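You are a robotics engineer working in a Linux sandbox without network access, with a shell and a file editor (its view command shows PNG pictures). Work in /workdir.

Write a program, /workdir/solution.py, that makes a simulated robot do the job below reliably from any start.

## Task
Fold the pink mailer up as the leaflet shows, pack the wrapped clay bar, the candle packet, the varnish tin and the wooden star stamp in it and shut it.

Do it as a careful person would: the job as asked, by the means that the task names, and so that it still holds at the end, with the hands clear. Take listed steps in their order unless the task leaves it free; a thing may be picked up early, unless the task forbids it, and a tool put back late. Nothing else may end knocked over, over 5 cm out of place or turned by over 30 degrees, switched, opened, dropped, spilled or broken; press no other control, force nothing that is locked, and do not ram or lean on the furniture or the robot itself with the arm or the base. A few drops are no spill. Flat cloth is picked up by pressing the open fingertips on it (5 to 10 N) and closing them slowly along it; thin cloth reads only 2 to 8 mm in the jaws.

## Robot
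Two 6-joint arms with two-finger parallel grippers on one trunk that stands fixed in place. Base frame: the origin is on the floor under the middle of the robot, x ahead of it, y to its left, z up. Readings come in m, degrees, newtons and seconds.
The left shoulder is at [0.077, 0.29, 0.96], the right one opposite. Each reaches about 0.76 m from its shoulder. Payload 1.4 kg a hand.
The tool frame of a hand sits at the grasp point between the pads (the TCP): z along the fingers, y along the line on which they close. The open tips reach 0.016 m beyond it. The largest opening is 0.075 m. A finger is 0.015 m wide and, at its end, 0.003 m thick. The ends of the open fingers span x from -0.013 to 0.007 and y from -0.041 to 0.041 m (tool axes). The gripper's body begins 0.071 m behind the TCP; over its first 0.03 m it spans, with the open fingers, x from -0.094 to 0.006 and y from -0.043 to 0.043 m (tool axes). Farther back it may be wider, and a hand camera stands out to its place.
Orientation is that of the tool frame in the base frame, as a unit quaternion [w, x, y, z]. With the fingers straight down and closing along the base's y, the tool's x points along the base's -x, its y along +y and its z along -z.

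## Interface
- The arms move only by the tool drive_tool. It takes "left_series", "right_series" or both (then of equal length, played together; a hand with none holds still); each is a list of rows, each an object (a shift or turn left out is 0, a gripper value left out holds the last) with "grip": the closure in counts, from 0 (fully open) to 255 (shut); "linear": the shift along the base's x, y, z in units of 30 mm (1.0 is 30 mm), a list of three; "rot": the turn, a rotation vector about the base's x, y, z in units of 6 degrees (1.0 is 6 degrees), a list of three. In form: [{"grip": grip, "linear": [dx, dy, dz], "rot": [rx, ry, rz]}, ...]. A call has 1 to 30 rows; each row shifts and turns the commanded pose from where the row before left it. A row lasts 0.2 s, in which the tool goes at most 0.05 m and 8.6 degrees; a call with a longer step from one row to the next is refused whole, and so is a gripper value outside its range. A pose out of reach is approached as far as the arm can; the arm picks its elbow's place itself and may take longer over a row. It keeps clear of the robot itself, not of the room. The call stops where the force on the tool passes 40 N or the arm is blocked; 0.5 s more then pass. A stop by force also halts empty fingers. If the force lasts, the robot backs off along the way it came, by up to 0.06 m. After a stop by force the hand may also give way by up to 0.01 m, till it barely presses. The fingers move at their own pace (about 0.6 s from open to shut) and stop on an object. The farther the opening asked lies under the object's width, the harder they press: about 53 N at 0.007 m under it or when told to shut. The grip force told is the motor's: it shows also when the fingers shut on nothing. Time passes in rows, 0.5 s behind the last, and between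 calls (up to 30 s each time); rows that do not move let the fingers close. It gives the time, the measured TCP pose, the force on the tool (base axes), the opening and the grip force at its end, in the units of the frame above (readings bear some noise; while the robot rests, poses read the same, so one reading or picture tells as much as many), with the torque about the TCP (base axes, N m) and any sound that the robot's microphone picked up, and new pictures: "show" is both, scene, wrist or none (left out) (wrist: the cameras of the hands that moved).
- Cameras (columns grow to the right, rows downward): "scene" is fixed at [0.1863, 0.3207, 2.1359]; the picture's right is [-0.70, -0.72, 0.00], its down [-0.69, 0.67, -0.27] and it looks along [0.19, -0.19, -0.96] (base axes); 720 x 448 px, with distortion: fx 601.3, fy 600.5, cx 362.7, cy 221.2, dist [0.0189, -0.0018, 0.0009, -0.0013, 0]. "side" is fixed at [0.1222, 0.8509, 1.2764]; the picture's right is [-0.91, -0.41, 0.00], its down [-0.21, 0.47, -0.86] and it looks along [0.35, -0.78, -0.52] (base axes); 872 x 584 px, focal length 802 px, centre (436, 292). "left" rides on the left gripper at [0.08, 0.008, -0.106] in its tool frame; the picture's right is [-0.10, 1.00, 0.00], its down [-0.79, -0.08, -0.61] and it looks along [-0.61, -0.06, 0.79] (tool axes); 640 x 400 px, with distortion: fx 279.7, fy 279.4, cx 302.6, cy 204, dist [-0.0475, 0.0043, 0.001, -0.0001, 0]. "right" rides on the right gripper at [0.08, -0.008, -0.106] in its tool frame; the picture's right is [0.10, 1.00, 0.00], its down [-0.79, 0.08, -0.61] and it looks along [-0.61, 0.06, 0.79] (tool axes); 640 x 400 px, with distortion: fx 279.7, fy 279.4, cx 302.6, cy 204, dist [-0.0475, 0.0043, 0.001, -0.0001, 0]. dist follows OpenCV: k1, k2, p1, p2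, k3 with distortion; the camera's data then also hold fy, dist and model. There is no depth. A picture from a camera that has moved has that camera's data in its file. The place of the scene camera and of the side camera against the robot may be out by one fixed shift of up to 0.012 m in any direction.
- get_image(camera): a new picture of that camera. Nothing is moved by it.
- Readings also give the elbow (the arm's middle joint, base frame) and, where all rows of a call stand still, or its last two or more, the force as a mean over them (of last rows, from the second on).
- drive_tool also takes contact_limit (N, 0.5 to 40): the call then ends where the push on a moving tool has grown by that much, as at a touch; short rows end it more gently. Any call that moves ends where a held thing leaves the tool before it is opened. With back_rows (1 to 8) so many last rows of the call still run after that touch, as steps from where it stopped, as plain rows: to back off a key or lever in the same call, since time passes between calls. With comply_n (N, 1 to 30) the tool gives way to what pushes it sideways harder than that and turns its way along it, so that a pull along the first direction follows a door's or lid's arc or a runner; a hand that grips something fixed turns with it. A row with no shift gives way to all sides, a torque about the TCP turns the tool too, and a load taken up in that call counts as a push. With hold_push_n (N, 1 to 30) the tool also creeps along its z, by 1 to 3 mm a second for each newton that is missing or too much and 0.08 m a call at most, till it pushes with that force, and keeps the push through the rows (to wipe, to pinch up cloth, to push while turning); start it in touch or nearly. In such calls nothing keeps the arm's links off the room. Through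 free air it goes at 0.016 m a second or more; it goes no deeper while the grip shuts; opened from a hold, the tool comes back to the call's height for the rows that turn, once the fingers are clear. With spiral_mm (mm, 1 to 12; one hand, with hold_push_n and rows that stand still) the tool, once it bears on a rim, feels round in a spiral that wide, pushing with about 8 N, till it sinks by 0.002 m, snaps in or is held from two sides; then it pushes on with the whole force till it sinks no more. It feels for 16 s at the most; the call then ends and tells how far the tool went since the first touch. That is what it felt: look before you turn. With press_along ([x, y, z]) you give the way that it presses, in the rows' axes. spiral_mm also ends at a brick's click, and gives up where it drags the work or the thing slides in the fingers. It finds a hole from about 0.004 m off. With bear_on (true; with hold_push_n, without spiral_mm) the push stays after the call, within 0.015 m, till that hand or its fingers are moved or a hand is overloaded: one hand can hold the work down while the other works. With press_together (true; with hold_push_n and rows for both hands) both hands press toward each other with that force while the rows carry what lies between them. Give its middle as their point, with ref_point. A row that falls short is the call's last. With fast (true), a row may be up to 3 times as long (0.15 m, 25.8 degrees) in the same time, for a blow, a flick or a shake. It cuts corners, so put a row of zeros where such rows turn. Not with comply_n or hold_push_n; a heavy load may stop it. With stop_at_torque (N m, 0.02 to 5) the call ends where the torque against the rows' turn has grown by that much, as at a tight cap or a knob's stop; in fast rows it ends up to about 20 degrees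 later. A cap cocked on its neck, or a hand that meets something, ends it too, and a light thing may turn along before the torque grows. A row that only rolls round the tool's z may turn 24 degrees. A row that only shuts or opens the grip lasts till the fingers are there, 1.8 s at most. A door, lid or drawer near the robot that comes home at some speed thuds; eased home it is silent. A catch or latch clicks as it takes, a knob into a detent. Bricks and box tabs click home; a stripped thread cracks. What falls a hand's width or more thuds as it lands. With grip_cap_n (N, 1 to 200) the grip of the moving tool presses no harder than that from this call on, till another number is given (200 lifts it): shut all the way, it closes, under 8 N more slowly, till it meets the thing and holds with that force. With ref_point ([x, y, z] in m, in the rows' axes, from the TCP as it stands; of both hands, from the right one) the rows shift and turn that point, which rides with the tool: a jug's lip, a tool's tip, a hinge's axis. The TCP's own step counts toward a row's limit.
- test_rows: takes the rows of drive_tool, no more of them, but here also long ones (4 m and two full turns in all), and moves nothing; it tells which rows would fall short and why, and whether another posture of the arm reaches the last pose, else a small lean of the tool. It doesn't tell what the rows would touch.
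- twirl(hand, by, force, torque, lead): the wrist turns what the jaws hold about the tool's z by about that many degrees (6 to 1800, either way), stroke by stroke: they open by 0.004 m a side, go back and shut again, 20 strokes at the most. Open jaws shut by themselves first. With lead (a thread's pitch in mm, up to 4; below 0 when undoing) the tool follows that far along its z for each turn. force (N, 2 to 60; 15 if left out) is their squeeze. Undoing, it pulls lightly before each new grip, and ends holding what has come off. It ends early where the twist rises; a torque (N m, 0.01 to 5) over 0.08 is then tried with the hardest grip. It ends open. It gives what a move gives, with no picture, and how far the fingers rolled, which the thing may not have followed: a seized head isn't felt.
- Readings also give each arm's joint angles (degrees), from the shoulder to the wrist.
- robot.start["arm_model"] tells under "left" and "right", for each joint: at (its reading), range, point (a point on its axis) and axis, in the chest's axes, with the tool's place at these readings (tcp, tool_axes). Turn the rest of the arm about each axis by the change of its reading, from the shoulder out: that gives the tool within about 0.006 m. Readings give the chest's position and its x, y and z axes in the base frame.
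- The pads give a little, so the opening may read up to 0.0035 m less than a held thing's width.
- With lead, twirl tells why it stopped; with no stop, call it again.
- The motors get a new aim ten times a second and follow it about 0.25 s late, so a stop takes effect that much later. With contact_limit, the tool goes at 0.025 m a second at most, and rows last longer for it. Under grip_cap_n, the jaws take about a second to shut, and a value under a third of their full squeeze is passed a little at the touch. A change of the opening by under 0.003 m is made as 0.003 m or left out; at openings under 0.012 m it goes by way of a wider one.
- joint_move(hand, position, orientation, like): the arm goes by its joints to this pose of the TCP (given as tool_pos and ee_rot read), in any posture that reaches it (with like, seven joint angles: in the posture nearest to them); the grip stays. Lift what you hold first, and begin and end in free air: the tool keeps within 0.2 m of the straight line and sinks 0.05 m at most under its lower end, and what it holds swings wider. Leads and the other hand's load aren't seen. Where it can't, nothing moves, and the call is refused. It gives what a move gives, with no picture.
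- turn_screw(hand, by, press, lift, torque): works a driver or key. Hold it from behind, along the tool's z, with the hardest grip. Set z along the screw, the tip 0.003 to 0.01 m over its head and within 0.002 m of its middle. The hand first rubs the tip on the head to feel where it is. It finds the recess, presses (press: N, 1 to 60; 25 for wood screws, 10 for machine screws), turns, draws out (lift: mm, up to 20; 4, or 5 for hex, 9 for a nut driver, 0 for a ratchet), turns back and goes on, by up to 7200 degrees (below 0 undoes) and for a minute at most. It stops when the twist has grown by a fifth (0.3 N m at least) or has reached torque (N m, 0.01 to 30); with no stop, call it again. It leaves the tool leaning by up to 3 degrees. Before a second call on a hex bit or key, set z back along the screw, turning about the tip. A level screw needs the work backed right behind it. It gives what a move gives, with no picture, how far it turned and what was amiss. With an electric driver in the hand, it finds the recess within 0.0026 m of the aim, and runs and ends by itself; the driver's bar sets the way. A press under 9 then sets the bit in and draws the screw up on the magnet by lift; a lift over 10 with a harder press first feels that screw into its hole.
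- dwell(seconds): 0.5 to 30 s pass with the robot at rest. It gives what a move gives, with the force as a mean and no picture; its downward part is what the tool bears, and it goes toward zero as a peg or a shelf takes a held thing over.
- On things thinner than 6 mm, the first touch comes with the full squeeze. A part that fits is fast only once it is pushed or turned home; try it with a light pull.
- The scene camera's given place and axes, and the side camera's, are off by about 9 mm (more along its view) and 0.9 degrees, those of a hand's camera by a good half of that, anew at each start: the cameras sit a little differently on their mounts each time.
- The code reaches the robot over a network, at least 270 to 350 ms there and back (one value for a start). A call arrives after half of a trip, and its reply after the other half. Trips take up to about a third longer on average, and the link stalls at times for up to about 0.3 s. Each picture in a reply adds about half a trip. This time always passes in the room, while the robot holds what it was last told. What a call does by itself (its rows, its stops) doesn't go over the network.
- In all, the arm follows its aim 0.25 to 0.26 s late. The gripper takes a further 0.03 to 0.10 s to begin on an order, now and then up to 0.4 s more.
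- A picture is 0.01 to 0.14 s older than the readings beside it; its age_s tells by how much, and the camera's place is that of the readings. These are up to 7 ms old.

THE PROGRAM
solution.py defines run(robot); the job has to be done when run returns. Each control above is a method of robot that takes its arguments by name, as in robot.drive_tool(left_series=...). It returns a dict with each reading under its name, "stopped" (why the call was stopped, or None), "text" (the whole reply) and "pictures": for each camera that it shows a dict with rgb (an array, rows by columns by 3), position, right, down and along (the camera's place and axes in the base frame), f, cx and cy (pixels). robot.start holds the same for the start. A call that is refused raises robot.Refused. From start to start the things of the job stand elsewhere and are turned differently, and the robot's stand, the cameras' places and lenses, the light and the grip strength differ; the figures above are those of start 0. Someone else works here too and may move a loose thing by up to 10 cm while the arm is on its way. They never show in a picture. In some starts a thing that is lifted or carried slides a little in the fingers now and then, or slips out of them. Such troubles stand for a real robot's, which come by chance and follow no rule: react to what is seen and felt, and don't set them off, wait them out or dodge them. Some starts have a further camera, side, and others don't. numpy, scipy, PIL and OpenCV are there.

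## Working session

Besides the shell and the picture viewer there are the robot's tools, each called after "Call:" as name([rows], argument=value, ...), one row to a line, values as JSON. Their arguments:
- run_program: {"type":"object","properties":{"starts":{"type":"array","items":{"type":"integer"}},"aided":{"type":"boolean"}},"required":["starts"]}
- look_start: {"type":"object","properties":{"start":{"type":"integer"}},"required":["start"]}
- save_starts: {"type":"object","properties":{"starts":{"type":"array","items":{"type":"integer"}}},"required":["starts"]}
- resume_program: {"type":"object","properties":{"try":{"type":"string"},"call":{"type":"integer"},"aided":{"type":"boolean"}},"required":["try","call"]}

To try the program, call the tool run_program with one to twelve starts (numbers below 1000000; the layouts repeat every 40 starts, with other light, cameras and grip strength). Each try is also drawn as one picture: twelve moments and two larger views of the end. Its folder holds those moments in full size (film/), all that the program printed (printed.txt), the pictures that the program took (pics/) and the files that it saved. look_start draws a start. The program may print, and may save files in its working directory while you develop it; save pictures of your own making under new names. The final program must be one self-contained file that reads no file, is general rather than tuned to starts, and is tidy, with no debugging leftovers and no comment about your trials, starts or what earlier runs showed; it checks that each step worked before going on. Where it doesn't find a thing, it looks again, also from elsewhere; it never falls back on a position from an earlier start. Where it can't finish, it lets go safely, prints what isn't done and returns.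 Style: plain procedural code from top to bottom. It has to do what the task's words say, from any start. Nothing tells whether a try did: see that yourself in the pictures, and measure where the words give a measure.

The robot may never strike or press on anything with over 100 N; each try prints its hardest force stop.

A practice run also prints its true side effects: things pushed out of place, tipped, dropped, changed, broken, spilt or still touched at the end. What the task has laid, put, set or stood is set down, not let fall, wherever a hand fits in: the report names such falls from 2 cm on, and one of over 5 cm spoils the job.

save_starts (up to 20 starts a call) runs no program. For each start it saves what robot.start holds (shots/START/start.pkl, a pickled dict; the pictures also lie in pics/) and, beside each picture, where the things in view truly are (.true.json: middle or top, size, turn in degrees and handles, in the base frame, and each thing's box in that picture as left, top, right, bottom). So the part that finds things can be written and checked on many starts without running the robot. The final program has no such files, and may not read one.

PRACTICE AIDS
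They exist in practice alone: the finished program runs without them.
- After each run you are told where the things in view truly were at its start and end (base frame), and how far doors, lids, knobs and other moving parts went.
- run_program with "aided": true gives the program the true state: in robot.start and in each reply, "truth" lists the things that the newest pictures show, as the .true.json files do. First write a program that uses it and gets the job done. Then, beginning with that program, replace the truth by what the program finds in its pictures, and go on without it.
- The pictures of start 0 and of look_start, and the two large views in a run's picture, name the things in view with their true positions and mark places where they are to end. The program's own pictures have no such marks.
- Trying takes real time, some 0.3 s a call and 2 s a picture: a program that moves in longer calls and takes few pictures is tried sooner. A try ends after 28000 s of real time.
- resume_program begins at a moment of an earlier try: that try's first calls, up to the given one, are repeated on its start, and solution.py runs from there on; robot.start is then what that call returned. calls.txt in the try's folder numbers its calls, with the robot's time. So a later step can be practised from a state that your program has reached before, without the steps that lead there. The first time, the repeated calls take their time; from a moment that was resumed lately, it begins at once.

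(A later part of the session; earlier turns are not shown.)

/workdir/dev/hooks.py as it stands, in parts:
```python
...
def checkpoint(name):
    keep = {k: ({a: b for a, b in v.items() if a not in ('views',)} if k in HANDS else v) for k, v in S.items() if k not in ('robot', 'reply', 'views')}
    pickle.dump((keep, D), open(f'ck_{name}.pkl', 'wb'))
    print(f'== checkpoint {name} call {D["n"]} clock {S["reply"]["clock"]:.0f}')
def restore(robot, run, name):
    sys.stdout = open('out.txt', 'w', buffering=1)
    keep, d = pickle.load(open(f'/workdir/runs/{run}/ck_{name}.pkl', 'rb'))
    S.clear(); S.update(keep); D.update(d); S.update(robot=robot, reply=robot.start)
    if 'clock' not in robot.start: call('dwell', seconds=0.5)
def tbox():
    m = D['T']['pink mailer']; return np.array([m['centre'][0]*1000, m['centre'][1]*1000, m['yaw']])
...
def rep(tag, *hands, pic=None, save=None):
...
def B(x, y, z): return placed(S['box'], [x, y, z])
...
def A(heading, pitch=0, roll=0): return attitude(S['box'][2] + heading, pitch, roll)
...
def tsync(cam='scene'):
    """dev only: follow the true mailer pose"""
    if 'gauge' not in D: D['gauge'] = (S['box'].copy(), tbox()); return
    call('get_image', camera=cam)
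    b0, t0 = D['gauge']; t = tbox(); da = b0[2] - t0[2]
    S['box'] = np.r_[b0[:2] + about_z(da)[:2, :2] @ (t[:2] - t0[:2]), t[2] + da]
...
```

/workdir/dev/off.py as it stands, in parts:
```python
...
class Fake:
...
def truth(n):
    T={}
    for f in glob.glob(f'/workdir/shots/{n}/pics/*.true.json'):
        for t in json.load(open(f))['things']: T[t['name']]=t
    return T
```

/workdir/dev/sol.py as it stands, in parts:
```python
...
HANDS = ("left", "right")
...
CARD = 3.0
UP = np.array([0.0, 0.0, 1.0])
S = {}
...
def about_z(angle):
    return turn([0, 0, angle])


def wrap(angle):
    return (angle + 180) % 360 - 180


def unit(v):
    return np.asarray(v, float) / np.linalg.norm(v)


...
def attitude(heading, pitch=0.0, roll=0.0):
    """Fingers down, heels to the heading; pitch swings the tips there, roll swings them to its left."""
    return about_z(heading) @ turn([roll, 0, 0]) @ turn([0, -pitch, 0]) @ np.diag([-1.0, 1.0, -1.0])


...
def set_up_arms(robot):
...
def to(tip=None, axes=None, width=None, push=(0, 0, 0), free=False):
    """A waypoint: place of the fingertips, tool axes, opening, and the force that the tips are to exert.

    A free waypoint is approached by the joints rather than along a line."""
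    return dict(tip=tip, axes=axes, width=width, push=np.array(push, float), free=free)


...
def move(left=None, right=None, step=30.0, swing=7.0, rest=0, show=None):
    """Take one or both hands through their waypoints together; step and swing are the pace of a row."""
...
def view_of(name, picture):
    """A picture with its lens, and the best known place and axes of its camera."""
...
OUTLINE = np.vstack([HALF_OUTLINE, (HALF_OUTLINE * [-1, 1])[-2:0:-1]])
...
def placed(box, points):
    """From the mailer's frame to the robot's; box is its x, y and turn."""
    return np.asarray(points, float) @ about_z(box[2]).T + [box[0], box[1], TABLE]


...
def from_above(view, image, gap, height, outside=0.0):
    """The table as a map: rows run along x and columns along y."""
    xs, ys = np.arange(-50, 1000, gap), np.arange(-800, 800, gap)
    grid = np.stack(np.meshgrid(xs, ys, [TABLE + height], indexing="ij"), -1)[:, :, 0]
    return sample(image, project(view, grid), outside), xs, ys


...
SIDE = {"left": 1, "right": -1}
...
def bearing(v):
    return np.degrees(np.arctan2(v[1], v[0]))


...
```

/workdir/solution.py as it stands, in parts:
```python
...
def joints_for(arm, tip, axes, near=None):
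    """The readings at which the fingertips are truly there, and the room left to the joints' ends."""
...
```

```bash
cd /workdir; cat dev/hooks.py dev/build.py dev/e1.py dev/e2.py dev/e3.py dev/off.py dev/mosaic.py; ls runs | tail -30; ls start0 start0/pics; cat shots/13/pics/*scene*.true.json | head -80
```

```text
# ======================= DEV
import sys, os, pickle, time
np.set_printoptions(precision=1, suppress=True, linewidth=220)
SHORT={'left wall top':'LT','left inner wall':'LI','left outer wall':'LO','left front ear':'LFE','left back ear':'LBE','front wall':'F','back wall':'B','left lid wing':'LW','right front ear':'RFE','lid':'LID','tuck flap':'TK','right lid wing':'RW','right back ear':'RBE','right outer wall':'RO','right wall top':'RT','right inner wall':'RI'}
D = dict(n=0, T={}, seen=[], quiet=True)
_call = call
def call(name, **arguments):
    reply = _call(name, **arguments)
    D['n'] += 1
    if reply.get('pictures') and reply.get('truth'):
        D['seen'] = [t['name'] for t in reply['truth']]
        for t in reply['truth']: D['T'][t['name']] = t
    ex = [l for l in reply['text'].split('\n') if l and not l.startswith(('left_','right_','clock','chest','left joints','right joints'))]
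    if name != 'get_image' and ex: print('   !', D['n'], name, ' '.join(ex)[:260])
    return reply
def dev_start(robot):
    sys.stdout = open('out.txt', 'w', buffering=1)
    for t in robot.start.get('truth') or []: D['T'][t['name']] = t
def checkpoint(name):
    keep = {k: ({a: b for a, b in v.items() if a not in ('views',)} if k in HANDS else v) for k, v in S.items() if k not in ('robot', 'reply', 'views')}
    pickle.dump((keep, D), open(f'ck_{name}.pkl', 'wb'))
    print(f'== checkpoint {name} call {D["n"]} clock {S["reply"]["clock"]:.0f}')
def restore(robot, run, name):
    sys.stdout = open('out.txt', 'w', buffering=1)
    keep, d = pickle.load(open(f'/workdir/runs/{run}/ck_{name}.pkl', 'rb'))
    S.clear(); S.update(keep); D.update(d); S.update(robot=robot, reply=robot.start)
    if 'clock' not in robot.start: call('dwell', seconds=0.5)
def tbox():
    m = D['T']['pink mailer']; return np.array([m['centre'][0]*1000, m['centre'][1]*1000, m['yaw']])
def angles():
    if 'pink mailer' not in D['T']: return ''
    m = D['T']['pink mailer']
    return f"M{tbox()} z{m['centre'][2]*1000-740:.0f} t{m['tilt']} " + ' '.join(f"{SHORT[n[12:]]}={D['T'][n]['now']:.0f}" for n in D['seen'] if n[12:] in SHORT and abs(D['T'][n]['now']) > 0.5)
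def local(p, box=None):
    box = S['box'] if box is None else box
    return (np.asarray(p) - [box[0], box[1], TABLE]) @ about_z(box[2])
def felt(h):
    arm = S[h]; q = read_joints(h); place, axes, points, lines = chain(arm, q)
    J = np.cross(lines, place + axes @ TIP - points) / 1000
    tau = np.radians(arm['aim'] - q - arm['bias']) * STIFFNESS
    w = 1 / (np.radians(arm['dead']) * STIFFNESS)
    return np.linalg.lstsq(J * w[:, None], tau * w, rcond=None)[0]
def rep(tag, *hands, pic=None, save=None):
    if pic:
        for c in pic.split():
            p = call('get_image', camera=c)['pictures'][c]
            if save: cv2.imwrite(f'{save}_{c}.png', p['rgb'][:, :, ::-1])
    o = f"[{D['n']}] {tag}"
    for h in hands:
        t, a = tip_now(h); m, b = tip_meant(h); Q = about_z(S['box'][2])
        o += f" |{h[0]} {local(t)} e{(t-m)@Q} F{felt(h)@Q} w{S['reply'][h+'_width']*1000:.0f}"
    print(o, '|', angles() if pic else '')
def B(x, y, z): return placed(S['box'], [x, y, z])
def V(x, y, z): return about_z(S['box'][2]) @ np.array([x, y, z], float)
def A(heading, pitch=0, roll=0): return attitude(S['box'][2] + heading, pitch, roll)
def fin(p, axes, side, width, push=(0,0,0), free=False, x=6.0):
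    """waypoint that puts a corner of one finger (side=+-1: tool y) at p (mailer frame)"""
    return to(B(*p) - axes @ [x, side * (width / 2 + 1.5), 0], axes, width, V(*push), free)
def fin_now(h, side, x=6.0):
    t, a = tip_now(h); return local(t + a @ [x, side * (S['reply'][h + '_width'] * 500 + 1.5), 0])
def arc(c, r, a):
    return c + r * np.cos(np.radians(a)), 1.5 + r * np.sin(np.radians(a))
def tsync(cam='scene'):
    """dev only: follow the true mailer pose"""
    if 'gauge' not in D: D['gauge'] = (S['box'].copy(), tbox()); return
    call('get_image', camera=cam)
    b0, t0 = D['gauge']; t = tbox(); da = b0[2] - t0[2]
    S['box'] = np.r_[b0[:2] + about_z(da)[:2, :2] @ (t[:2] - t0[:2]), t[2] + da]
_send = send
def send(aims, show=None):
    ok = _send(aims, show)
    if not ok and not D.get('tolerant'): raise RuntimeError('move fell short')
    return ok
import sys,glob
src=''.join(open(f).read() for f in sorted(glob.glob('/workdir/src/*.py')))
open('/workdir/dev/sol.py','w').write(src)
if len(sys.argv)>1:
    src+=open('/workdir/dev/hooks.py').read()+open(sys.argv[1]).read()
open('/workdir/solution.py','w').write(src)
def run(robot):
    dev_start(robot)
    set_up_arms(robot)
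    for h in HANDS: anchor(h)
    stand_aside(*HANDS)
    scene = look('scene')
    box, share = search_blank(scene)
    box = fit_blank([scene], box)
    print('scene', box, share, tbox())
    S['box'] = survey(box)
    print('hand', S['box'], tbox(), [S[h]['dead'].round(2).tolist() for h in HANDS], [S[h]['bias'].round(2).tolist() for h in HANDS])
    pickle.dump({h: [{k: (v.astype(np.uint8) if k=='rgb' else v) for k, v in w.items() if k not in ('pink','grey')} for w in S[h]['views']] for h in HANDS}, open('views.pkl','wb'))
    checkpoint('cal')
def run(robot):
    restore(robot,'009_start13','cal'); tsync()
    goal=np.array([455,-115,0.])
    for k in range(3):
        slide_blank(goal)
        vs=[view_of(h,S['reply']['pictures'][h]) for h in HANDS]
        f=fit_blank(vs,S['box'],(30,20,12,8,5,3,2)); o=S['box']
        tsync('scene'); print('meant',o,'fit',f,'true',S['box'])
        if abs(wrap(S['box'][2]))<5: break
    for h,v in zip(HANDS,vs): cv2.imwrite(h+'.png',v['rgb'][:,:,::-1].astype(np.uint8))
    checkpoint('B')
    rep('',pic='scene side',save='B')
def run(robot):
    dev_start(robot); set_up_arms(robot)
    for h in HANDS: anchor(h)
    stand_aside(*HANDS)
    for h in HANDS: anchor(h)
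    rng=np.random.default_rng(5); data=[]
    def rows(h,p,a,d,w):
        c=a@TIP; g=int(255*(1-w/75))
        return [dict(linear=((p-c-S[h]['sent'][0])/30).tolist(),rot=(turn_of(a@S[h]['sent'][1].T)/6).tolist(),grip=g)]+[dict(linear=(d/30).tolist())]*29
    def pose(h,x,y,z):
        while 1:
            a=attitude(-SIDE[h]*rng.uniform(-20,150),rng.uniform(-10,50),rng.uniform(-45,45))
            p=np.array([x+rng.uniform(-50,50),y+rng.uniform(-20,20),z+rng.uniform(0,50)])
            if a[2,2]<-0.55 and joints_for(S[h],p,a)[1]>6: return p,a
    for i in range(16):
        x=rng.uniform(370,470); pr,ar=pose('right',x,-20,800); wr=[0,75][i%2]
        move(right=to(pr,ar,wr,free=True),step=45,swing=8,rest=2)
        qr=read_joints('right'); br=balls(S['right'],qr,wr); n=0
        while n<12:
            pl,al=pose('left',x,20,790); d=np.array([0,2.5,0])
            for k in range(0,120,4):
                if gap_between(balls(S['left'],joints_for(S['left'],pl+k*d,al)[0],75),br).min()>0: break
            if k==0: continue
            pl=pl+(k+14)*d; n+=1
            t=robot.test_rows(left_series=rows('left',pl,al,-d,75))['text']
            data.append((pl,al,-d,qr,S['right']['aim'],wr,t))
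    pickle.dump(data,open('oracle.pkl','wb'))
import sys,pickle,json,glob,time; sys.path.insert(0,'/workdir/dev')
import numpy as np, cv2
np.set_printoptions(precision=1, suppress=True, linewidth=200)
from sol import *
class Fake:
    def __init__(s,n): s.start=pickle.load(open(f'/workdir/shots/{n}/start.pkl','rb'))
def truth(n):
    T={}
    for f in glob.glob(f'/workdir/shots/{n}/pics/*.true.json'):
        for t in json.load(open(f))['things']: T[t['name']]=t
    return T
import sys,cv2,numpy as np
# usage: out cols scale [crop x0,y0,x1,y1 or -] files...
out,cols,sc,crop=sys.argv[1],int(sys.argv[2]),float(sys.argv[3]),sys.argv[4]
ims=[]
for f in sys.argv[5:]:
    im=cv2.imread(f)
    if crop!='-':
        a=[int(x) for x in crop.split(',')]; im=im[a[1]:a[3],a[0]:a[2]]
    im=cv2.resize(im,None,fx=sc,fy=sc,interpolation=cv2.INTER_AREA if sc<1 else cv2.INTER_CUBIC)
    cv2.putText(im,f.split('/')[-1][:-4],(4,16),0,0.55,(0,255,255),1,cv2.LINE_AA); ims.append(im)
H=max(i.shape[0] for i in ims);W=max(i.shape[1] for i in ims)
ims=[cv2.copyMakeBorder(i,0,H-i.shape[0],0,W-i.shape[1],0) for i in ims]
while len(ims)%cols: ims.append(np.zeros_like(ims[0]))
cv2.imwrite(out,np.vstack([np.hstack(ims[i:i+cols]) for i in range(0,len(ims),cols)]))
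003_start0
004_start22
005_start22
006_start22
007_start22
008_start13
008_start22
008_start7
009_start13
009_start22
010_start22
011_start22
012_start13
013_start13
014_start13
015_start13
016_start13
017_start13
018_start13
019_start13
020_start13
021_start13
022_start13
start0:
pics

start0/pics:
000_left.json
000_left.png
000_right.json
000_right.png
000_scene.json
000_scene.png
000_side.json
000_side.png
{"time_s": 0.0, "things": [{"name": "pink mailer", "centre": [0.466, -0.103, 0.741], "size": [0.186, 0.113, 0.003], "yaw": -84.0, "tilt": 0, "foot_top_z": [0.74, 0.743], "box": [299, 208, 367, 267]}, {"name": "wrapped clay bar", "centre": [0.591, 0.197, 0.749], "size": [0.062, 0.04, 0.018], "yaw": 14.0, "tilt": 0, "foot_top_z": [0.74, 0.758], "box": [249, 133, 271, 159]}, {"name": "pink mailer inside", "top": [0.47, -0.103, 0.743], "size": [0.142, 0.086], "yaw": -84.0}, {"name": "candle packet", "centre": [0.428, 0.214, 0.749], "size": [0.06, 0.03, 0.018], "yaw": 76.0, "tilt": 0, "foot_top_z": [0.74, 0.758], "box": [208, 186, 236, 211]}, {"name": "varnish tin", "centre": [0.506, -0.365, 0.749], "size": [0.039, 0.039, 0.019], "yaw": 58.0, "tilt": 0, "foot_top_z": [0.74, 0.759], "box": [438, 269, 456, 285]}, {"name": "wooden star stamp", "centre": [0.551, -0.446, 0.749], "size": [0.034, 0.034, 0.018], "yaw": -12.0, "tilt": 0, "foot_top_z": [0.74, 0.758], "box": [475, 266, 495, 285]}, {"name": "pink mailer right front ear", "centre": [0.393, -0.226, 0.741], "handles": [[0.399, -0.245, 0.741]], "moves": "turns", "axis": [-0.99, -0.1, 0.0], "pivot": [0.389, -0.201, 0.741], "now": -0.0, "shut_open": [90.0, 0.0]}, {"name": "pink mailer front wall", "centre": [0.381, -0.112, 0.741], "moves": "turns", "axis": [-0.1, 0.99, 0.0], "pivot": [0.41, -0.109, 0.741], "now": 0.0, "shut_open":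 [90.0, 0.0], "box": [291, 251, 340, 290]}, {"name": "pink mailer right outer wall", "centre": [0.478, -0.225, 0.741], "moves": "turns", "axis": [-0.99, -0.1, 0.0], "pivot": [0.475, -0.196, 0.741], "now": -0.0, "shut_open": [90.0, 0.0], "box": [390, 239, 410, 272]}, {"name": "pink mailer right wall top", "centre": [0.482, -0.258, 0.741], "moves": "turns", "axis": [-0.99, -0.1, 0.0], "pivot": [0.481, -0.255, 0.741], "now": 0.0, "shut_open": [90.0, 0.0], "box": [399, 246, 411, 276]}, {"name": "pink mailer right inner wall", "centre": [0.485, -0.29, 0.741], "handles": [[0.487, -0.311, 0.741]], "moves": "turns", "axis": [-0.99, -0.1, 0.0], "pivot": [0.482, -0.261, 0.741], "now": 0.0, "shut_open": [90.0, 0.0], "box": [400, 246, 433, 295]}, {"name": "pink mailer left front ear", "centre": [0.37, 0.003, 0.741], "handles": [[0.372, 0.023, 0.741]], "moves": "turns", "axis": [0.99, 0.1, 0.0], "pivot": [0.371, -0.022, 0.741], "now": -0.0, "shut_open": [90.0, 0.0], "box": [274, 246, 300, 273]}, {"name": "pink mailer right back ear", "centre": [0.562, -0.209, 0.741], "handles": [[0.56, -0.229, 0.741]], "moves": "turns", "axis": [-0.99, -0.1, 0.0], "pivot": [0.561, -0.184, 0.741], "now": 0.0, "shut_open": [90.0, 0.0], "box": [388, 214, 411, 241]}, {"name": "pink mailer left wall top", "centre": [0.45, 0.052, 0.741], "moves": "turns", "axis": [0.99, 0.1, 0.0], "pivot": [0.451, 0.049, 0.741], "now": 0.0, "shut_open": [90.0, 0.0], "box": [275, 201, 294, 242]}, {"name": "pink mailer left outer wall", "centre": [0.454, 0.019, 0.741], "moves": "turns", "axis": [0.99, 0.1, 0.0], "pivot": [0.457, -0.01, 0.741], "now": -0.0, "shut_open": [90.0, 0.0], "box": [276, 200, 316, 251]}, {"name": "pink mailer left inner wall", "centre": [0.447, 0.084, 0.741], "handles": [[0.445, 0.105, 0.741]], "moves":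 "turns", "axis": [0.99, 0.1, 0.0], "pivot": [0.45, 0.055, 0.741], "now": 0.0, "shut_open": [90.0, 0.0], "box": [254, 194, 292, 240]}]}
```

View /workdir/start0/pics/000_scene.png

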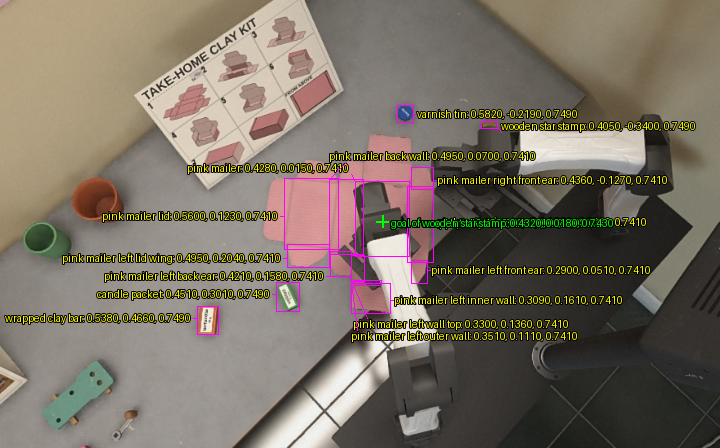

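```bash
cd /workdir; ls runs/013_start13 runs/019_start13 tmp | head -70; cat runs/013_start13/out.txt | head -40; for f in runs/013_start13/*.py runs/019_start13/*.py; do echo $f; sed -n '/^def run/,$p' $f; done
```

```text
runs/013_start13:
calls.txt
ck_hold.pkl
film
film.png
k0_14.png
k0_4.png
k0_8.png
k1_14.png
k1_4.png
k1_8.png
k2_14.png
k2_4.png
k2_8.png
k3_14.png
k3_4.png
k3_8.png
k4_14.png
k4_4.png
k4_8.png
out.txt
pics
printed.txt
solution.py

runs/019_start13:
a120_side.png
a150_side.png
a175_side.png
calls.txt
ck_up.pkl
film
film.png
out.txt
pics
printed.txt
solution.py

tmp:
a.png
b.png
m0.png
m1.png
pnp.pkl
template.png
== checkpoint hold call 21 clock 70
[24] pad0 down [-224.2   -0.7    1.8] |l [-197.7    5.3    2. ] e[-0.1 -0.6  1.7] F[-0.2 -0.1 -5.1] w50 | 
[25] push [-216.6   -0.5    2.7] M[ 466. -103.  -84.] z1 t0  |l [-190.2    5.5    3.1] e[ 1.4 -0.3  2.8] F[ 2.2 -0.3 -2.8] w50 | 
[26] up4 [-209.7    2.     4.8] M[ 466. -103.  -84.] z1 t0  |l [-183.2    8.     5.7] e[8.3 2.1 1.4] F[1.3 0.1 2.7] w50 | 
[27] up8 [-208.9    3.2    7.4] M[ 466. -103.  -84.] z1 t0  |l [-182.5    9.3    8.5] e[9.1 3.4 0.2] F[ 1.1 -0.2  3.2] w50 | 
[28] up14 [-207.4    5.    13.6] M[ 466. -103.  -84.] z1 t0  |l [-180.9   11.1   14.8] e[10.6  5.2  0.5] F[ 0.8 -0.4  3.8] w50 | 
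[33] padover down [-223.7    0.1   11.2] |l [-197.6    6.1    6.9] e[ 0.3  0.2 11.2] F[-0.3 -0.4 -9.9] w50 | 
[34] push [-219.9   -0.5   11.1] M[ 466. -103.  -84.] z1 t0  |l [-193.9    5.4    6.8] e[-1.9 -0.5 11.2] F[ 3.2 -0.4 -4.1] w50 | 
[35] up4 [-208.3    3.    11.1] M[ 466. -103.  -84.] z1 t0  |l [-182.1    9.     7.6] e[9.8 3.1 7.9] F[1.4 0.4 1.8] w50 | 
[36] up8 [-206.4    4.9   10.8] M[ 466. -103.  -84.] z1 t0  |l [-180.1   11.1    7.6] e[11.8  5.2  3.9] F[1.2 0.  3.3] w50 | 
[37] up14 [-206.8    4.4   11.8] M[ 466. -103.  -84.] z1 t0  |l [-180.5   10.5    8.6] e[11.4  4.6 -1.1] F[ 1.2 -0.   4.8] w50 | 
[42] pad-10 down [-223.5   -1.8   -0.9] |l [-197.5    4.1    4. ] e[ 0.6 -1.8 -0.9] F[-0.1  0.6 -1.9] w50 | 
[43] push [-216.8   -1.5   -0.5] M[ 466. -103.  -84.] z1 t0  |l [-190.8    4.6    4.6] e[ 1.2 -1.3 -0.3] F[ 3.  -0.5 -2.9] w50 | 
[44] up4 [-216.4   -1.2    3.4] M[ 466. -103.  -84.] z1 t0 LO=1 |l [-190.3    4.9    8.5] e[ 1.7 -1.  -0.4] F[ 3.  -0.2  0.3] w50 | 
[45] up8 [-216.4   -1.1    8. ] M[ 466. -103.  -84.] z1 t0 LI=1 LT=1 LO=3 |l [-190.3    4.9   13.1] e[ 1.7 -1.   0.2] F[ 3.  -0.2  0.3] w50 | 
[46] up14 [-215.9   -1.3   13.3] M[ 466. -103.  -84.] z1 t0 LI=2 LT=2 LO=4 |l [-189.9    4.8   18.5] e[ 2.2 -1.1 -0.4] F[ 2.8 -0.4  0.6] w50 | 
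[51] heel down [-226.7    0.4    0.2] |l [-234.7    0.4   -0.4] e[-2.6  0.5  0.3] F[ 0.4  0.  -3.6] w0 | 
[52] push [-217.8    0.6    0.4] M[ 466. -103.  -84.] z1 t0 LI=1 LT=1 |l [-225.8    0.6   -0.2] e[0.2 0.7 0.5] F[ 2.4 -0.3 -0.1] w0 | 
[53] up4 [-214.4    1.6    2.3] M[ 466. -103.  -84.] z1 t0 LI=1 LT=1 |l [-222.4    1.6    1.5] e[ 3.7  1.7 -1.7] F[ 2.  -0.2  5.5] w0 | 
[54] up8 [-210.5    3.1    8.9] M[ 466. -103.  -84.] z1 t0 LI=1 LT=1 |l [-218.4    3.1    8. ] e[7.6 3.2 0.8] F[ 1.5 -0.1  4.5] w0 | 
[55] up14 [-207.9    5.8   14.6] M[ 466. -103.  -84.] z1 t0 LI=1 LT=1 |l [-215.8    5.8   13.7] e[10.2  6.   0.4] F[ 1.  -0.6  5. ] w0 | 
[60] pad-25 down [-223.8   -1.4   -0.8] |l [-199.7    4.7   10.7] e[ 0.4 -1.2 -0.8] F[ 0.2  0.9 -0.6] w50 | 
[61] push [-216.7    0.5   -0.7] M[ 466. -103.  -84.] z1 t0 LI=1 LT=1 |l [-192.5    6.5   11. ] e[ 1.7  0.7 -0.4] F[ 3.3  0.5 -2.6] w51 | 
[62] up4 [-216.4    0.8    2.5] M[ 466. -103.  -84.] z1 t0 LI=1 LT=1 LO=2 |l [-192.3    6.9   14.2] e[ 1.8  1.  -1.3] F[ 2.6 -0.3  0.1] w51 | 
[63] up8 [-216.3    1.     6. ] M[ 466. -103.  -84.] z1 t0 LI=1 LT=1 LO=3 |l [-192.2    7.    17.7] e[ 2.   1.2 -1.8] F[ 2.6 -0.3  0.2] w51 | 
[64] up14 [-215.6    0.8   12.5] M[ 466. -103.  -84.] z1 t0 LI=2 LT=2 LO=5 |l [-191.6    6.8   24.2] e[ 2.6  1.  -1.2] F[ 2.3 -0.3  0.4] w51 | 
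runs/013_start13/solution.py
def run(robot):
    restore(robot,'009_start13','cal'); tsync()
    RR=A(180,30); w=50
    move(right=to(B(-20,0,50),RR,70,free=True),step=45,swing=8)
    move(right=[to(B(-20,0,8)),to(B(-20,0,4),push=V(0,0,-14))],step=15,rest=1)
    checkpoint('hold')
    tests=[('pad0',A(90,3,0),1,6,0),('padover',A(90,3,10),1,6,0),('pad-10',A(90,3,-10),1,6,0),('heel',A(0,5,0),0,-8,0),('pad-25',A(90,3,-25),1,6,0)]
    for k,(name,RL,side,x,_) in enumerate(tests):
        ww=w if side else 0
        go=lambda p,push=(0,0,0),**k: move(left=fin(p,RL,side,ww,push,x=x,free=k.pop('free',False)),**k)
        now=lambda: fin_now('left',side,x)
        go((-224,0,40),free=True); go((-224,0,10),step=10)
        go((-224,0,0),(0,0,-1),step=5,rest=1); rep(f"{name} down {now()}",'left')
        go((-218,0,0),(2.5,0,-1),step=2,rest=1,show='wrist'); rep(f"push {now()} {angles()}",'left')
        for z in (4,8,14):
            go((-218,0,z),(2.5,0,0),step=1.5,show='wrist'); rep(f"up{z} {now()} {angles()}",'left')
            cv2.imwrite(f'k{k}_{z}.png',S['reply']['pictures']['left']['rgb'][:,:,::-1])
        go((-240,0,40))
        tsync('side')
runs/019_start13/solution.py
def run(robot):
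    restore(robot,'017_start13','closed')
    RL=A(0,15,35)
    move(right=[to(),to(B(15,0,25)),to(B(10,28,25),A(180,45),40),to(B(10,28,4),push=V(0,-2,-25))],step=12,rest=1)
    def M(a): return min(a*0.01,0.12+0.0027*(a-12))
    def at(a,f,out=0,extra=0,w=0):
        n=np.array([np.sin(np.radians(a)),np.cos(np.radians(a))]); r=np.array([-n[1],n[0]])
        p=np.array([-56.5,1.5])+r*46-n*5-n*out
        g=fin((-45,p[0],p[1]),RL,0,0,(0,*(f*n))); g['push']=g['push']+extra
        return g
    last=20
    for top in (120,150,175):
        ex=np.zeros(3)
        for a in list(range(last+10,top,20))+[top,top]:
            k=min(1,max(0,(a-last-5)/(30 if last==20 else 60)))
            move(left=[at(a-10,k*M(a-10)/.047,0,ex),at(a,k*M(a)/.047,0,ex)] if a!=top else at(a,M(a)/.047,0,ex),step=5,rest=1,show='wrist' if a==top else None)
            ex=ex+0.6*force_short('left')
            rep(f"to {a} {fin_now('left',0)} push {S['left']['push']@about_z(S['box'][2])} {angles() if a==top else ''}",'left')
        rep('',pic='side',save=f'a{top}')
        last=int(top*0.6)-20
        move(left=[at(a,max(0,(a-last-20)/(top-last-20))*M(top)/.05,3) for a in range(top-10,last-1,-10)],step=8,rest=1); rep(f"back {last} {fin_now('left',0)}",'left',pic='side')
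    checkpoint('up')
    call('dwell',seconds=20); rep('wait',pic='side')
```

```bash
cd /workdir; export OMP_NUM_THREADS=1 OPENBLAS_NUM_THREADS=1; python3 dev/build.py; cat > dev/t12.py <<'E'
from off import *
ims=[]
for n in range(40):
    r=Fake(n); set_up_arms(r); v=view_of('scene',r.start['pictures']['scene'])
    im,xs,ys=from_above(v,v['rgb'],5.0,0)
    im=np.ascontiguousarray(im[::-1,::-1,::-1].astype(np.uint8))[:190,20:-20]
    im=np.ascontiguousarray(im)
    px=lambda x,y:(int((795-y)/5-20),int((995-x)/5))
    T=truth(n)
    for k,t in T.items():
        if not k.startswith('pink'): cv2.circle(im,px(t['centre'][0]*1000,t['centre'][1]*1000),7,(0,255,255),1)
    m=T['pink mailer']; b=[m['centre'][0]*1000,m['centre'][1]*1000,m['yaw']]
    cv2.polylines(im,[np.array([px(*p[:2]) for p in placed(b,np.c_[OUTLINE,np.zeros(len(OUTLINE))])])],True,(255,0,255),1)
    cv2.putText(im,str(n),(2,12),0,0.5,(0,255,255),1)
    ims.append(im)
cv2.imwrite('../tmp/a.png',np.vstack([np.hstack(ims[i:i+5]) for i in range(0,40,5)]))
E
cd dev; python3 t12.py
```

```text
(no output)
```

View /workdir/tmp/a.png

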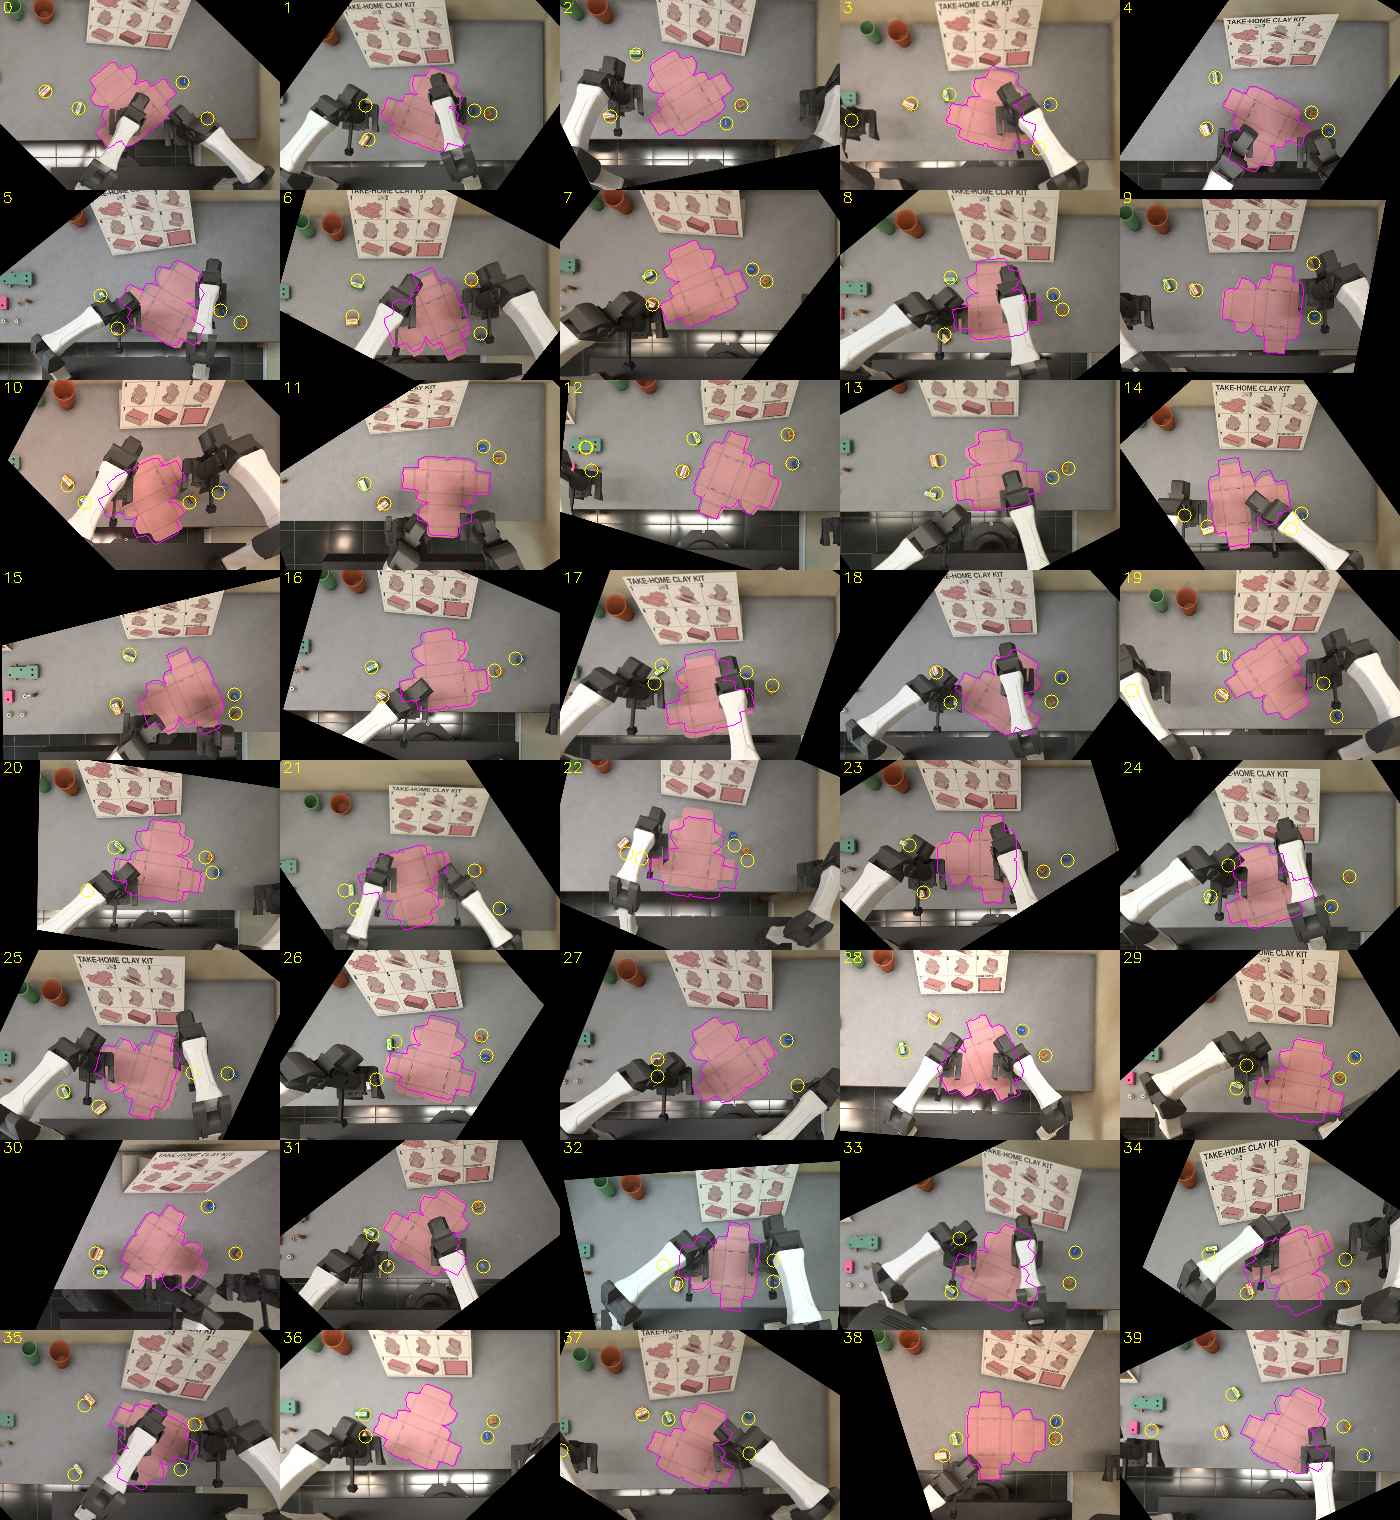

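```bash
cd /workdir; export OMP_NUM_THREADS=1 OPENBLAS_NUM_THREADS=1
cat > src/d_fold.py <<'E'


# ---------------------------------------------------------------- handling the card

CORNER = np.array([6.0, 0.0, 0.0])      # the corner of the shut fingertips that leads when they are pitched


def other(hand):
    return HANDS[1 - HANDS.index(hand)]


def work_with(hand):
    """The steps are written for the left hand; for the right one the mailer's frame is mirrored."""
    S["mirror"] = SIDE[hand]
    return hand, other(hand)


def at(x, y, z):
    return placed(S["box"], [S["mirror"] * x, y, z])


def along(x, y, z):
    return about_z(S["box"][2]) @ np.array([S["mirror"] * x, y, z], float)


def facing(heading, pitch=0.0, roll=0.0):
    return attitude(S["box"][2] + 90 + S["mirror"] * (heading - 90), pitch, S["mirror"] * roll)


def touch(point, axes, push=(0, 0, 0), part=CORNER, width=0.0, free=False):
    """A waypoint that brings a given part of the fingertips to a point."""
    return to(np.asarray(point, float) - axes @ part, axes, width, push, free)


def drive(hand, way, **pace):
    return move(**{hand: way}, **pace)


PRESS_SPOTS = np.array([(side * x, y, CARD) for side in (1, -1) for x, y in (
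    (195, 30), (195, -30), (170, 0), (125, 35), (125, -35), (118, 85), (118, -85), (110, 180), (60, 200), (50, 250),
    (0, 250), (60, 140), (60, -90), (30, -90), (70, 0))])


def slide_blank(goal):
    """Press on the blank with both hands and carry it toward a pose, by one stroke."""
    box = S["box"]
    change = np.r_[goal[:2] - box[:2], wrap(goal[2] - box[2])]
    change /= np.ceil(max(abs(change[2]) / 65, 0.01))
    paths = np.array([placed(box + change * k, PRESS_SPOTS) for k in np.linspace(0, 1, 7)]).swapaxes(0, 1)
    usable = {hand: [path for path in paths if path[:, 0].min() > max(S["edge"] + 25, 290)
                     and np.linalg.norm(path - S[hand]["point"][0], axis=2 - 1).max() < 620] for hand in HANDS}
    pair = max(((a, b) for a in usable["left"] for b in usable["right"]), key=lambda ab: (ab[0] - ab[1])[:, 1].min())
    ways, lifts = {}, {}
    for hand, path in zip(HANDS, pair):
        axes = attitude(bearing(path[3] - S[hand]["point"][0]), 20)
        drag = [2.6 * unit(b - a + 1e-6) - 7 * UP for a, b in zip(path, path[1:])]
        lifts[hand] = touch(path[0] + 60 * UP, axes, free=True)
        ways[hand] = ([touch(path[0] + 6 * UP, axes), touch(path[0], axes, -7 * UP), touch(path[0], axes, drag[0])]
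                      + [touch(p, axes, f) for p, f in zip(path[1:], drag)]
                      + [touch(path[-1], axes, -4 * UP), touch(path[-1] + 6 * UP, axes), touch(path[-1] + 70 * UP, axes)])
    move(**lifts, step=45, swing=8)
    move(**{h: w[:2] for h, w in ways.items()}, step=14, rest=1); rep('down', *HANDS)
    move(**{h: w[2:9] for h, w in ways.items()}, step=14, rest=1); tsync(); rep('end', *HANDS)
    move(**{h: w[9:] for h, w in ways.items()}, step=14, rest=2)
    S["box"] = box + change
E
cat > dev/e2.py <<'E'
def run(robot):
    restore(robot,'009_start13','cal'); tsync(); S['edge']=352+S['box'][0]-tbox()[0]
    goal=np.array([S['edge']+130,-80,0.])
    for k in range(4):
        slide_blank(goal); o=S['box']
        tsync('scene'); print('meant',o,'true',S['box'])
        if abs(wrap(S['box'][2]))<5: break
    checkpoint('B')
    rep('',pic='scene side',save='B')
E
python3 dev/build.py dev/e2.py
```

```text
(no output)
```

Call:
resume_program(try="009_start13", call=19, aided=true)

```text
start 13: the program crashed; ended at 64 s after 0 calls; force stops 0; side effects: none; picture: runs/023_start13/film.png
truly, at the start (base frame, m): pink mailer middle [0.466, -0.103, 0.741], turned -84.0 degrees; wrapped clay bar middle [0.591, 0.197, 0.749], turned 14.0 degrees; pink mailer inside top [0.47, -0.103, 0.743], turned -84.0 degrees; candle packet middle [0.428, 0.214, 0.749], turned 76.0 degrees; varnish tin middle [0.506, -0.365, 0.749], turned 58.0 degrees; wooden star stamp middle [0.551, -0.446, 0.749], turned -12.0 degrees; pink mailer right front ear middle [0.393, -0.226, 0.741], turned to -0.0 degrees (shut 90.0, open 0.0); pink mailer front wall middle [0.381, -0.112, 0.741], turned to 0.0 degrees (shut 90.0, open 0.0); pink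 mailer right outer wall middle [0.478, -0.225, 0.741], turned to -0.0 degrees (shut 90.0, open 0.0); pink mailer right wall top middle [0.482, -0.258, 0.741], turned to 0.0 degrees (shut 90.0, open 0.0); pink mailer right inner wall middle [0.485, -0.29, 0.741], turned to 0.0 degrees (shut 90.0, open 0.0); pink mailer left front ear middle [0.37, 0.003, 0.741], turned to -0.0 degrees (shut 90.0, open 0.0); pink mailer right back ear middle [0.562, -0.209, 0.741], turned to 0.0 degrees (shut 90.0, open 0.0); pink mailer left wall top middle [0.45, 0.052, 0.741], turned to 0.0 degrees (shut 90.0, open 0.0); pink mailer left outer wall middle [0.454, 0.019, 0.741], turned to -0.0 degrees (shut 90.0, open 0.0); pink mailer left inner wall middle [0.447, 0.084, 0.741], turned to 0.0 degrees (shut 90.0, open 0.0)
truly, at the end (base frame, m): pink mailer middle [0.466, -0.103, 0.741], turned -84.0 degrees; wrapped clay bar middle [0.591, 0.197, 0.749], turned 14.0 degrees; pink mailer inside top [0.47, -0.103, 0.743], turned -84.0 degrees; candle packet middle [0.428, 0.214, 0.749], turned 76.0 degrees; varnish tin middle [0.506, -0.365, 0.749], turned 58.0 degrees; wooden star stamp middle [0.551, -0.446, 0.749], turned -12.0 degrees; pink mailer right front ear middle [0.393, -0.226, 0.741], turned to -0.0 degrees (shut 90.0, open 0.0); pink mailer right inner wall middle [0.485, -0.29, 0.741], turned to 0.0 degrees (shut 90.0, open 0.0); pink mailer right wall top middle [0.482, -0.258, 0.741], turned to 0.0 degrees (shut 90.0, open 0.0); pink mailer right outer wall middle [0.478, -0.225, 0.741], turned to -0.0 degrees (shut 90.0, open 0.0); roller hand crank middle [0.544, 0.638, 0.761], turned -82.0 degrees
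truly, parts that move: pink mailer right front ear turns from 90 (shut) to 0 (open) degrees: -0 at the start, -0 to -0 on the way, -0 at the end; pink mailer front wall turns from 90 (shut) to 0 (open) degrees: 0 at the start, 0 to 0 on the way, 0 at the end; pink mailer right outer wall turns from 90 (shut) to 0 (open) degrees: -0 at the start, -0 to -0 on the way, -0 at the end; pink mailer right wall top turns from 90 (shut) to 0 (open) degrees: 0 at the start, 0 to 0 on the way, 0 at the end; pink mailer right inner wall turns from 90 (shut) to 0 (open) degrees: 0 at the start, 0 to 0 on the way, 0 at the end; pink mailer left front ear turns from 90 (shut) to 0 (open) degrees: -0 at the start, -0 to -0 on the way, -0 at the end; pink mailer right back ear turns from 90 (shut) to 0 (open) degrees: 0 at the start, 0 to 0 on the way, 0 at the end; pink mailer left wall top turns from 90 (shut) to 0 (open) degrees: 0 at the start, 0 to 0 on the way, 0 at the end
Traceback (most recent call last):
  File "solution.py", line 793, in run
    slide_blank(goal); o=S['box']
    ~~~~~~~~~~~^^^^^^
  File "solution.py", line 709, in slide_blank
    move(**lifts, step=45, swing=8)
    ~~~~^^^^^^^^^^^^^^^^^^^^^^^^^^^
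  File "solution.py", line 238, in move
    count = max(leg_length(S[hand], plans[hand][-1], goals[hand], step, swing) for hand in ways)
  File "solution.py", line 238, in <genexpr>
    count = max(leg_length(S[hand], plans[hand][-1], goals[hand], step, swing) for hand in ways)
                ~~~~~~~~~~^^^^^^^^^^^^^^^^^^^^^^^^^^^^^^^^^^^^^^^^^^^^^^^^^^^^
  File "solution.py", line 224, in leg_length
    poses = [true_pose(arm, start[0])] + [true_pose(arm, row[0]) for row in plan_leg(arm, start, goal, 3)]
                                                                            ~~~~~~~~^^^^^^^^^^^^^^^^^^^^^
  File "solution.py", line 219, in plan_leg
    raise GiveUp("a pose that the job needs is out of reach")
<run_path>.GiveUp: a pose that the job needs is out of reach
```

```bash
cd /workdir; cat runs/023*/out.txt
```

```text
(no output)
```

```bash
cd /workdir; export OMP_NUM_THREADS=1 OPENBLAS_NUM_THREADS=1; cat > dev/dry.py <<'E'
"""dry run of solution.py (with hooks + experiment): perfect robot, reports joint room and ball gaps"""
import sys, pickle, os, numpy as np, traceback
os.makedirs('/workdir/tmp/dry', exist_ok=True); os.chdir('/workdir/tmp/dry')
G = {'__name__': 'x'}; exec(compile(open('/workdir/solution.py').read(), 'solution.py', 'exec'), G)
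S, D = G['S'], G['D']; HANDS = G['HANDS']; worst = {}
def note(k, v, tag):
    if v < worst.get(k, (1e9,))[0]: worst[k] = (round(float(v), 1), tag)
def restore(robot, run, name):
    keep, d = pickle.load(open(f'/workdir/runs/{run}/ck_{name}.pkl', 'rb')); S.clear(); S.update(keep); D.update(d)
    S['reply'] = {'clock': 0, 'pictures': {}}
def where():
    return '>'.join(f'{f.name}:{f.lineno}' for f in traceback.extract_stack() if f.filename == 'solution.py' and f.name not in ('move', 'drive', 'send'))[-70:]
def send(aims, show=None):
    tag = where(); qs = {h: S[h].get('dry', S[h]['aim']) for h in HANDS}; ws = {h: S[h]['width'] for h in HANDS}
    for poses in zip(*aims.values()):
        for h, (p, a, w) in zip(aims, poses):
            qs[h] = G['solve'](S[h], p, a, qs[h])[0]; ws[h] = w; S[h]['dry'] = qs[h]; S[h]['sent'] = (p, a)
            room = np.minimum(qs[h] - S[h]['limits'][:, 0], S[h]['limits'][:, 1] - qs[h]); note(f'room {h} J{room.argmin()+1}', room.min(), tag) if room.min() < 8 else 0
        b = {h: G['balls'](S[h], qs[h], ws[h]) for h in HANDS}
        g = G['gap_between'](*b.values()); i = np.unravel_index(g.argmin(), g.shape)
        if g.min() < 25: note(f'arms {tag[-30:]}', g.min(), str(tuple(map(int, i))))
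        for h in aims:
            low = b[h][6:][b[h][6:, 2] - b[h][6:, 3] < 925]
            if len(low) and (low[:, 0] - low[:, 3]).min() < 185: note(f'body {h}', (low[:, 0] - low[:, 3]).min() - 170, tag)
    D['rows'] = D.get('rows', 0) + len(next(iter(aims.values())))
    for h in aims:
        t = G['balls'](S[h], S[h]['q'], S[h]['width'])[:-22]
        if (t[:, 2] - t[:, 3]).min() < 750: note(f'table {h}', (t[:, 2] - t[:, 3]).min() - 740, tag)
    return True
nothing = lambda *a, **k: None
G.update(restore=restore, send=send, rep=nothing, tsync=nothing, checkpoint=nothing, learn_friction=nothing, anchor=nothing, angles=lambda: '', call=lambda *a, **k: S['reply'],
         read_joints=lambda h: S[h]['q'].copy(), felt=lambda h: np.zeros(3), DRY=True, print=nothing)
try: G['run'](None)
except Exception as e: print('FAIL', repr(e), [f'{f.name}:{f.lineno}' for f in traceback.extract_tb(e.__traceback__)][1:])
print('rows', D.get('rows'))
for k, v in worst.items(): print(' ', k, v)
E
python3 dev/dry.py
cat > dev/t13.py <<'E'
from off import *
r=Fake(13); set_up_arms(r); arm=S['left']; print(arm['limits'].T)
for p in (-10,0,10,20,30,45,55):
    print(p,[(d,int(joints_for(arm,np.array([80+d,300,745.]),attitude(0,p))[1])) for d in (200,250,300,350,400,450,500,550,600,650,700)])
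E
cd dev; python3 t13.py
```

```text
FAIL GiveUp('a pose that the job needs is out of reach') ['run:793', 'slide_blank:709', 'move:238', '<genexpr>:238', 'leg_length:224', 'plan_leg:219']
rows None
[[-148.  -88.    2.  -88.    2. -118.]
 [ 173.  118.  175.   88.  178.  118.]]
-10 [(200, 37), (250, 47), (300, 39), (350, 30), (400, 17), (450, -90), (500, -90), (550, -90), (600, -90), (650, -90), (700, -90)]
0 [(200, 26), (250, 39), (300, 53), (350, 46), (400, 37), (450, 23), (500, -90), (550, -90), (600, -90), (650, -90), (700, -90)]
10 [(200, 15), (250, 28), (300, 41), (350, 55), (400, 55), (450, 46), (500, 27), (550, -90), (600, -90), (650, -90), (700, -90)]
20 [(200, 5), (250, 16), (300, 29), (350, 42), (400, 56), (450, 65), (500, 55), (550, 23), (600, -90), (650, -90), (700, -90)]
30 [(200, -5), (250, 6), (300, 17), (350, 30), (400, 43), (450, 58), (500, 69), (550, 52), (600, 16), (650, -90), (700, -90)]
45 [(200, -20), (250, -8), (300, 3), (350, 14), (400, 27), (450, 40), (500, 54), (550, 66), (600, 57), (650, 28), (700, -90)]
55 [(200, -61), (250, -14), (300, -4), (350, 7), (400, 19), (450, 31), (500, 45), (550, 57), (600, 59), (650, 49), (700, 2)]
```

```bash
cd /workdir/dev; export OMP_NUM_THREADS=1 OPENBLAS_NUM_THREADS=1; cat > t13.py <<'E'
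from off import *
r=Fake(13); set_up_arms(r); arm=S['left']
for roll in (0,45):
  for z in (745,830,900,980):
    o=[]
    for d in (200,250,300,350,400,450,500,550,600,650):
        ok=[p for p in range(-70,95,5) if joints_for(arm,np.array([80+d,300,z*1.]),attitude(0,p,roll))[1]>5]
        o.append(f"{d}:{ok[0]}..{ok[-1]}" if ok else f'{d}:-')
    print(roll,z,' '.join(o))
E
python3 t13.py
```

```text
0 745 200:-50..20 250:-40..30 300:-30..40 350:-20..55 400:-10..65 450:0..70 500:10..75 550:20..80 600:30..85 650:45..90
0 830 200:-40..30 250:-30..35 300:-20..45 350:-15..55 400:-5..75 450:0..75 500:10..80 550:25..85 600:35..90 650:45..90
0 900 200:-25..45 250:-20..50 300:-10..55 350:-5..65 400:0..75 450:10..85 500:20..90 550:30..90 600:40..90 650:50..90
0 980 200:-5..65 250:0..65 300:0..70 350:5..75 400:10..85 450:20..90 500:25..90 550:35..90 600:45..90 650:55..90
45 745 200:-35..35 250:-25..40 300:-20..50 350:-10..55 400:-5..60 450:5..65 500:15..70 550:25..75 600:35..85 650:45..90
45 830 200:-25..35 250:-20..40 300:-10..50 350:-5..60 400:0..70 450:10..70 500:15..80 550:25..85 600:35..90 650:45..90
45 900 200:-10..45 250:-5..50 300:0..55 350:0..65 400:5..80 450:10..80 500:20..85 550:30..90 600:35..90 650:50..90
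45 980 200:10..60 250:10..60 300:10..65 350:10..75 400:15..85 450:20..90 500:25..90 550:35..90 600:45..90 650:55..90
```

```bash
cd /workdir; export OMP_NUM_THREADS=1 OPENBLAS_NUM_THREADS=1
python3 - <<'E'
import re
s=open('src/d_fold.py').read()
s=s.replace("np.linalg.norm(path - S[hand][\"point\"][0], axis=2 - 1).max() < 620]","max(distance(hand, p) for p in path) < 600]")
s=s.replace("axes = attitude(bearing(path[3] - S[hand][\"point\"][0]), 20)","axes = at_ease(hand, max(path, key=lambda p: distance(hand, p)))")
s=s.replace("def drive(hand",'''def distance(hand, point):
    return np.linalg.norm((point - S[hand]["point"][0])[:2])


def at_ease(hand, point):
    """The most upright attitude in which the arm reaches a point near the table with room to spare."""
    return attitude(bearing(point - S[hand]["point"][0]), max(8.0, (distance(hand, point) - 410) / 4.5))


def drive(hand''')
open('src/d_fold.py','w').write(s)
E
python3 dev/build.py dev/e2.py; python3 dev/dry.py
```

```text
rows 88
```

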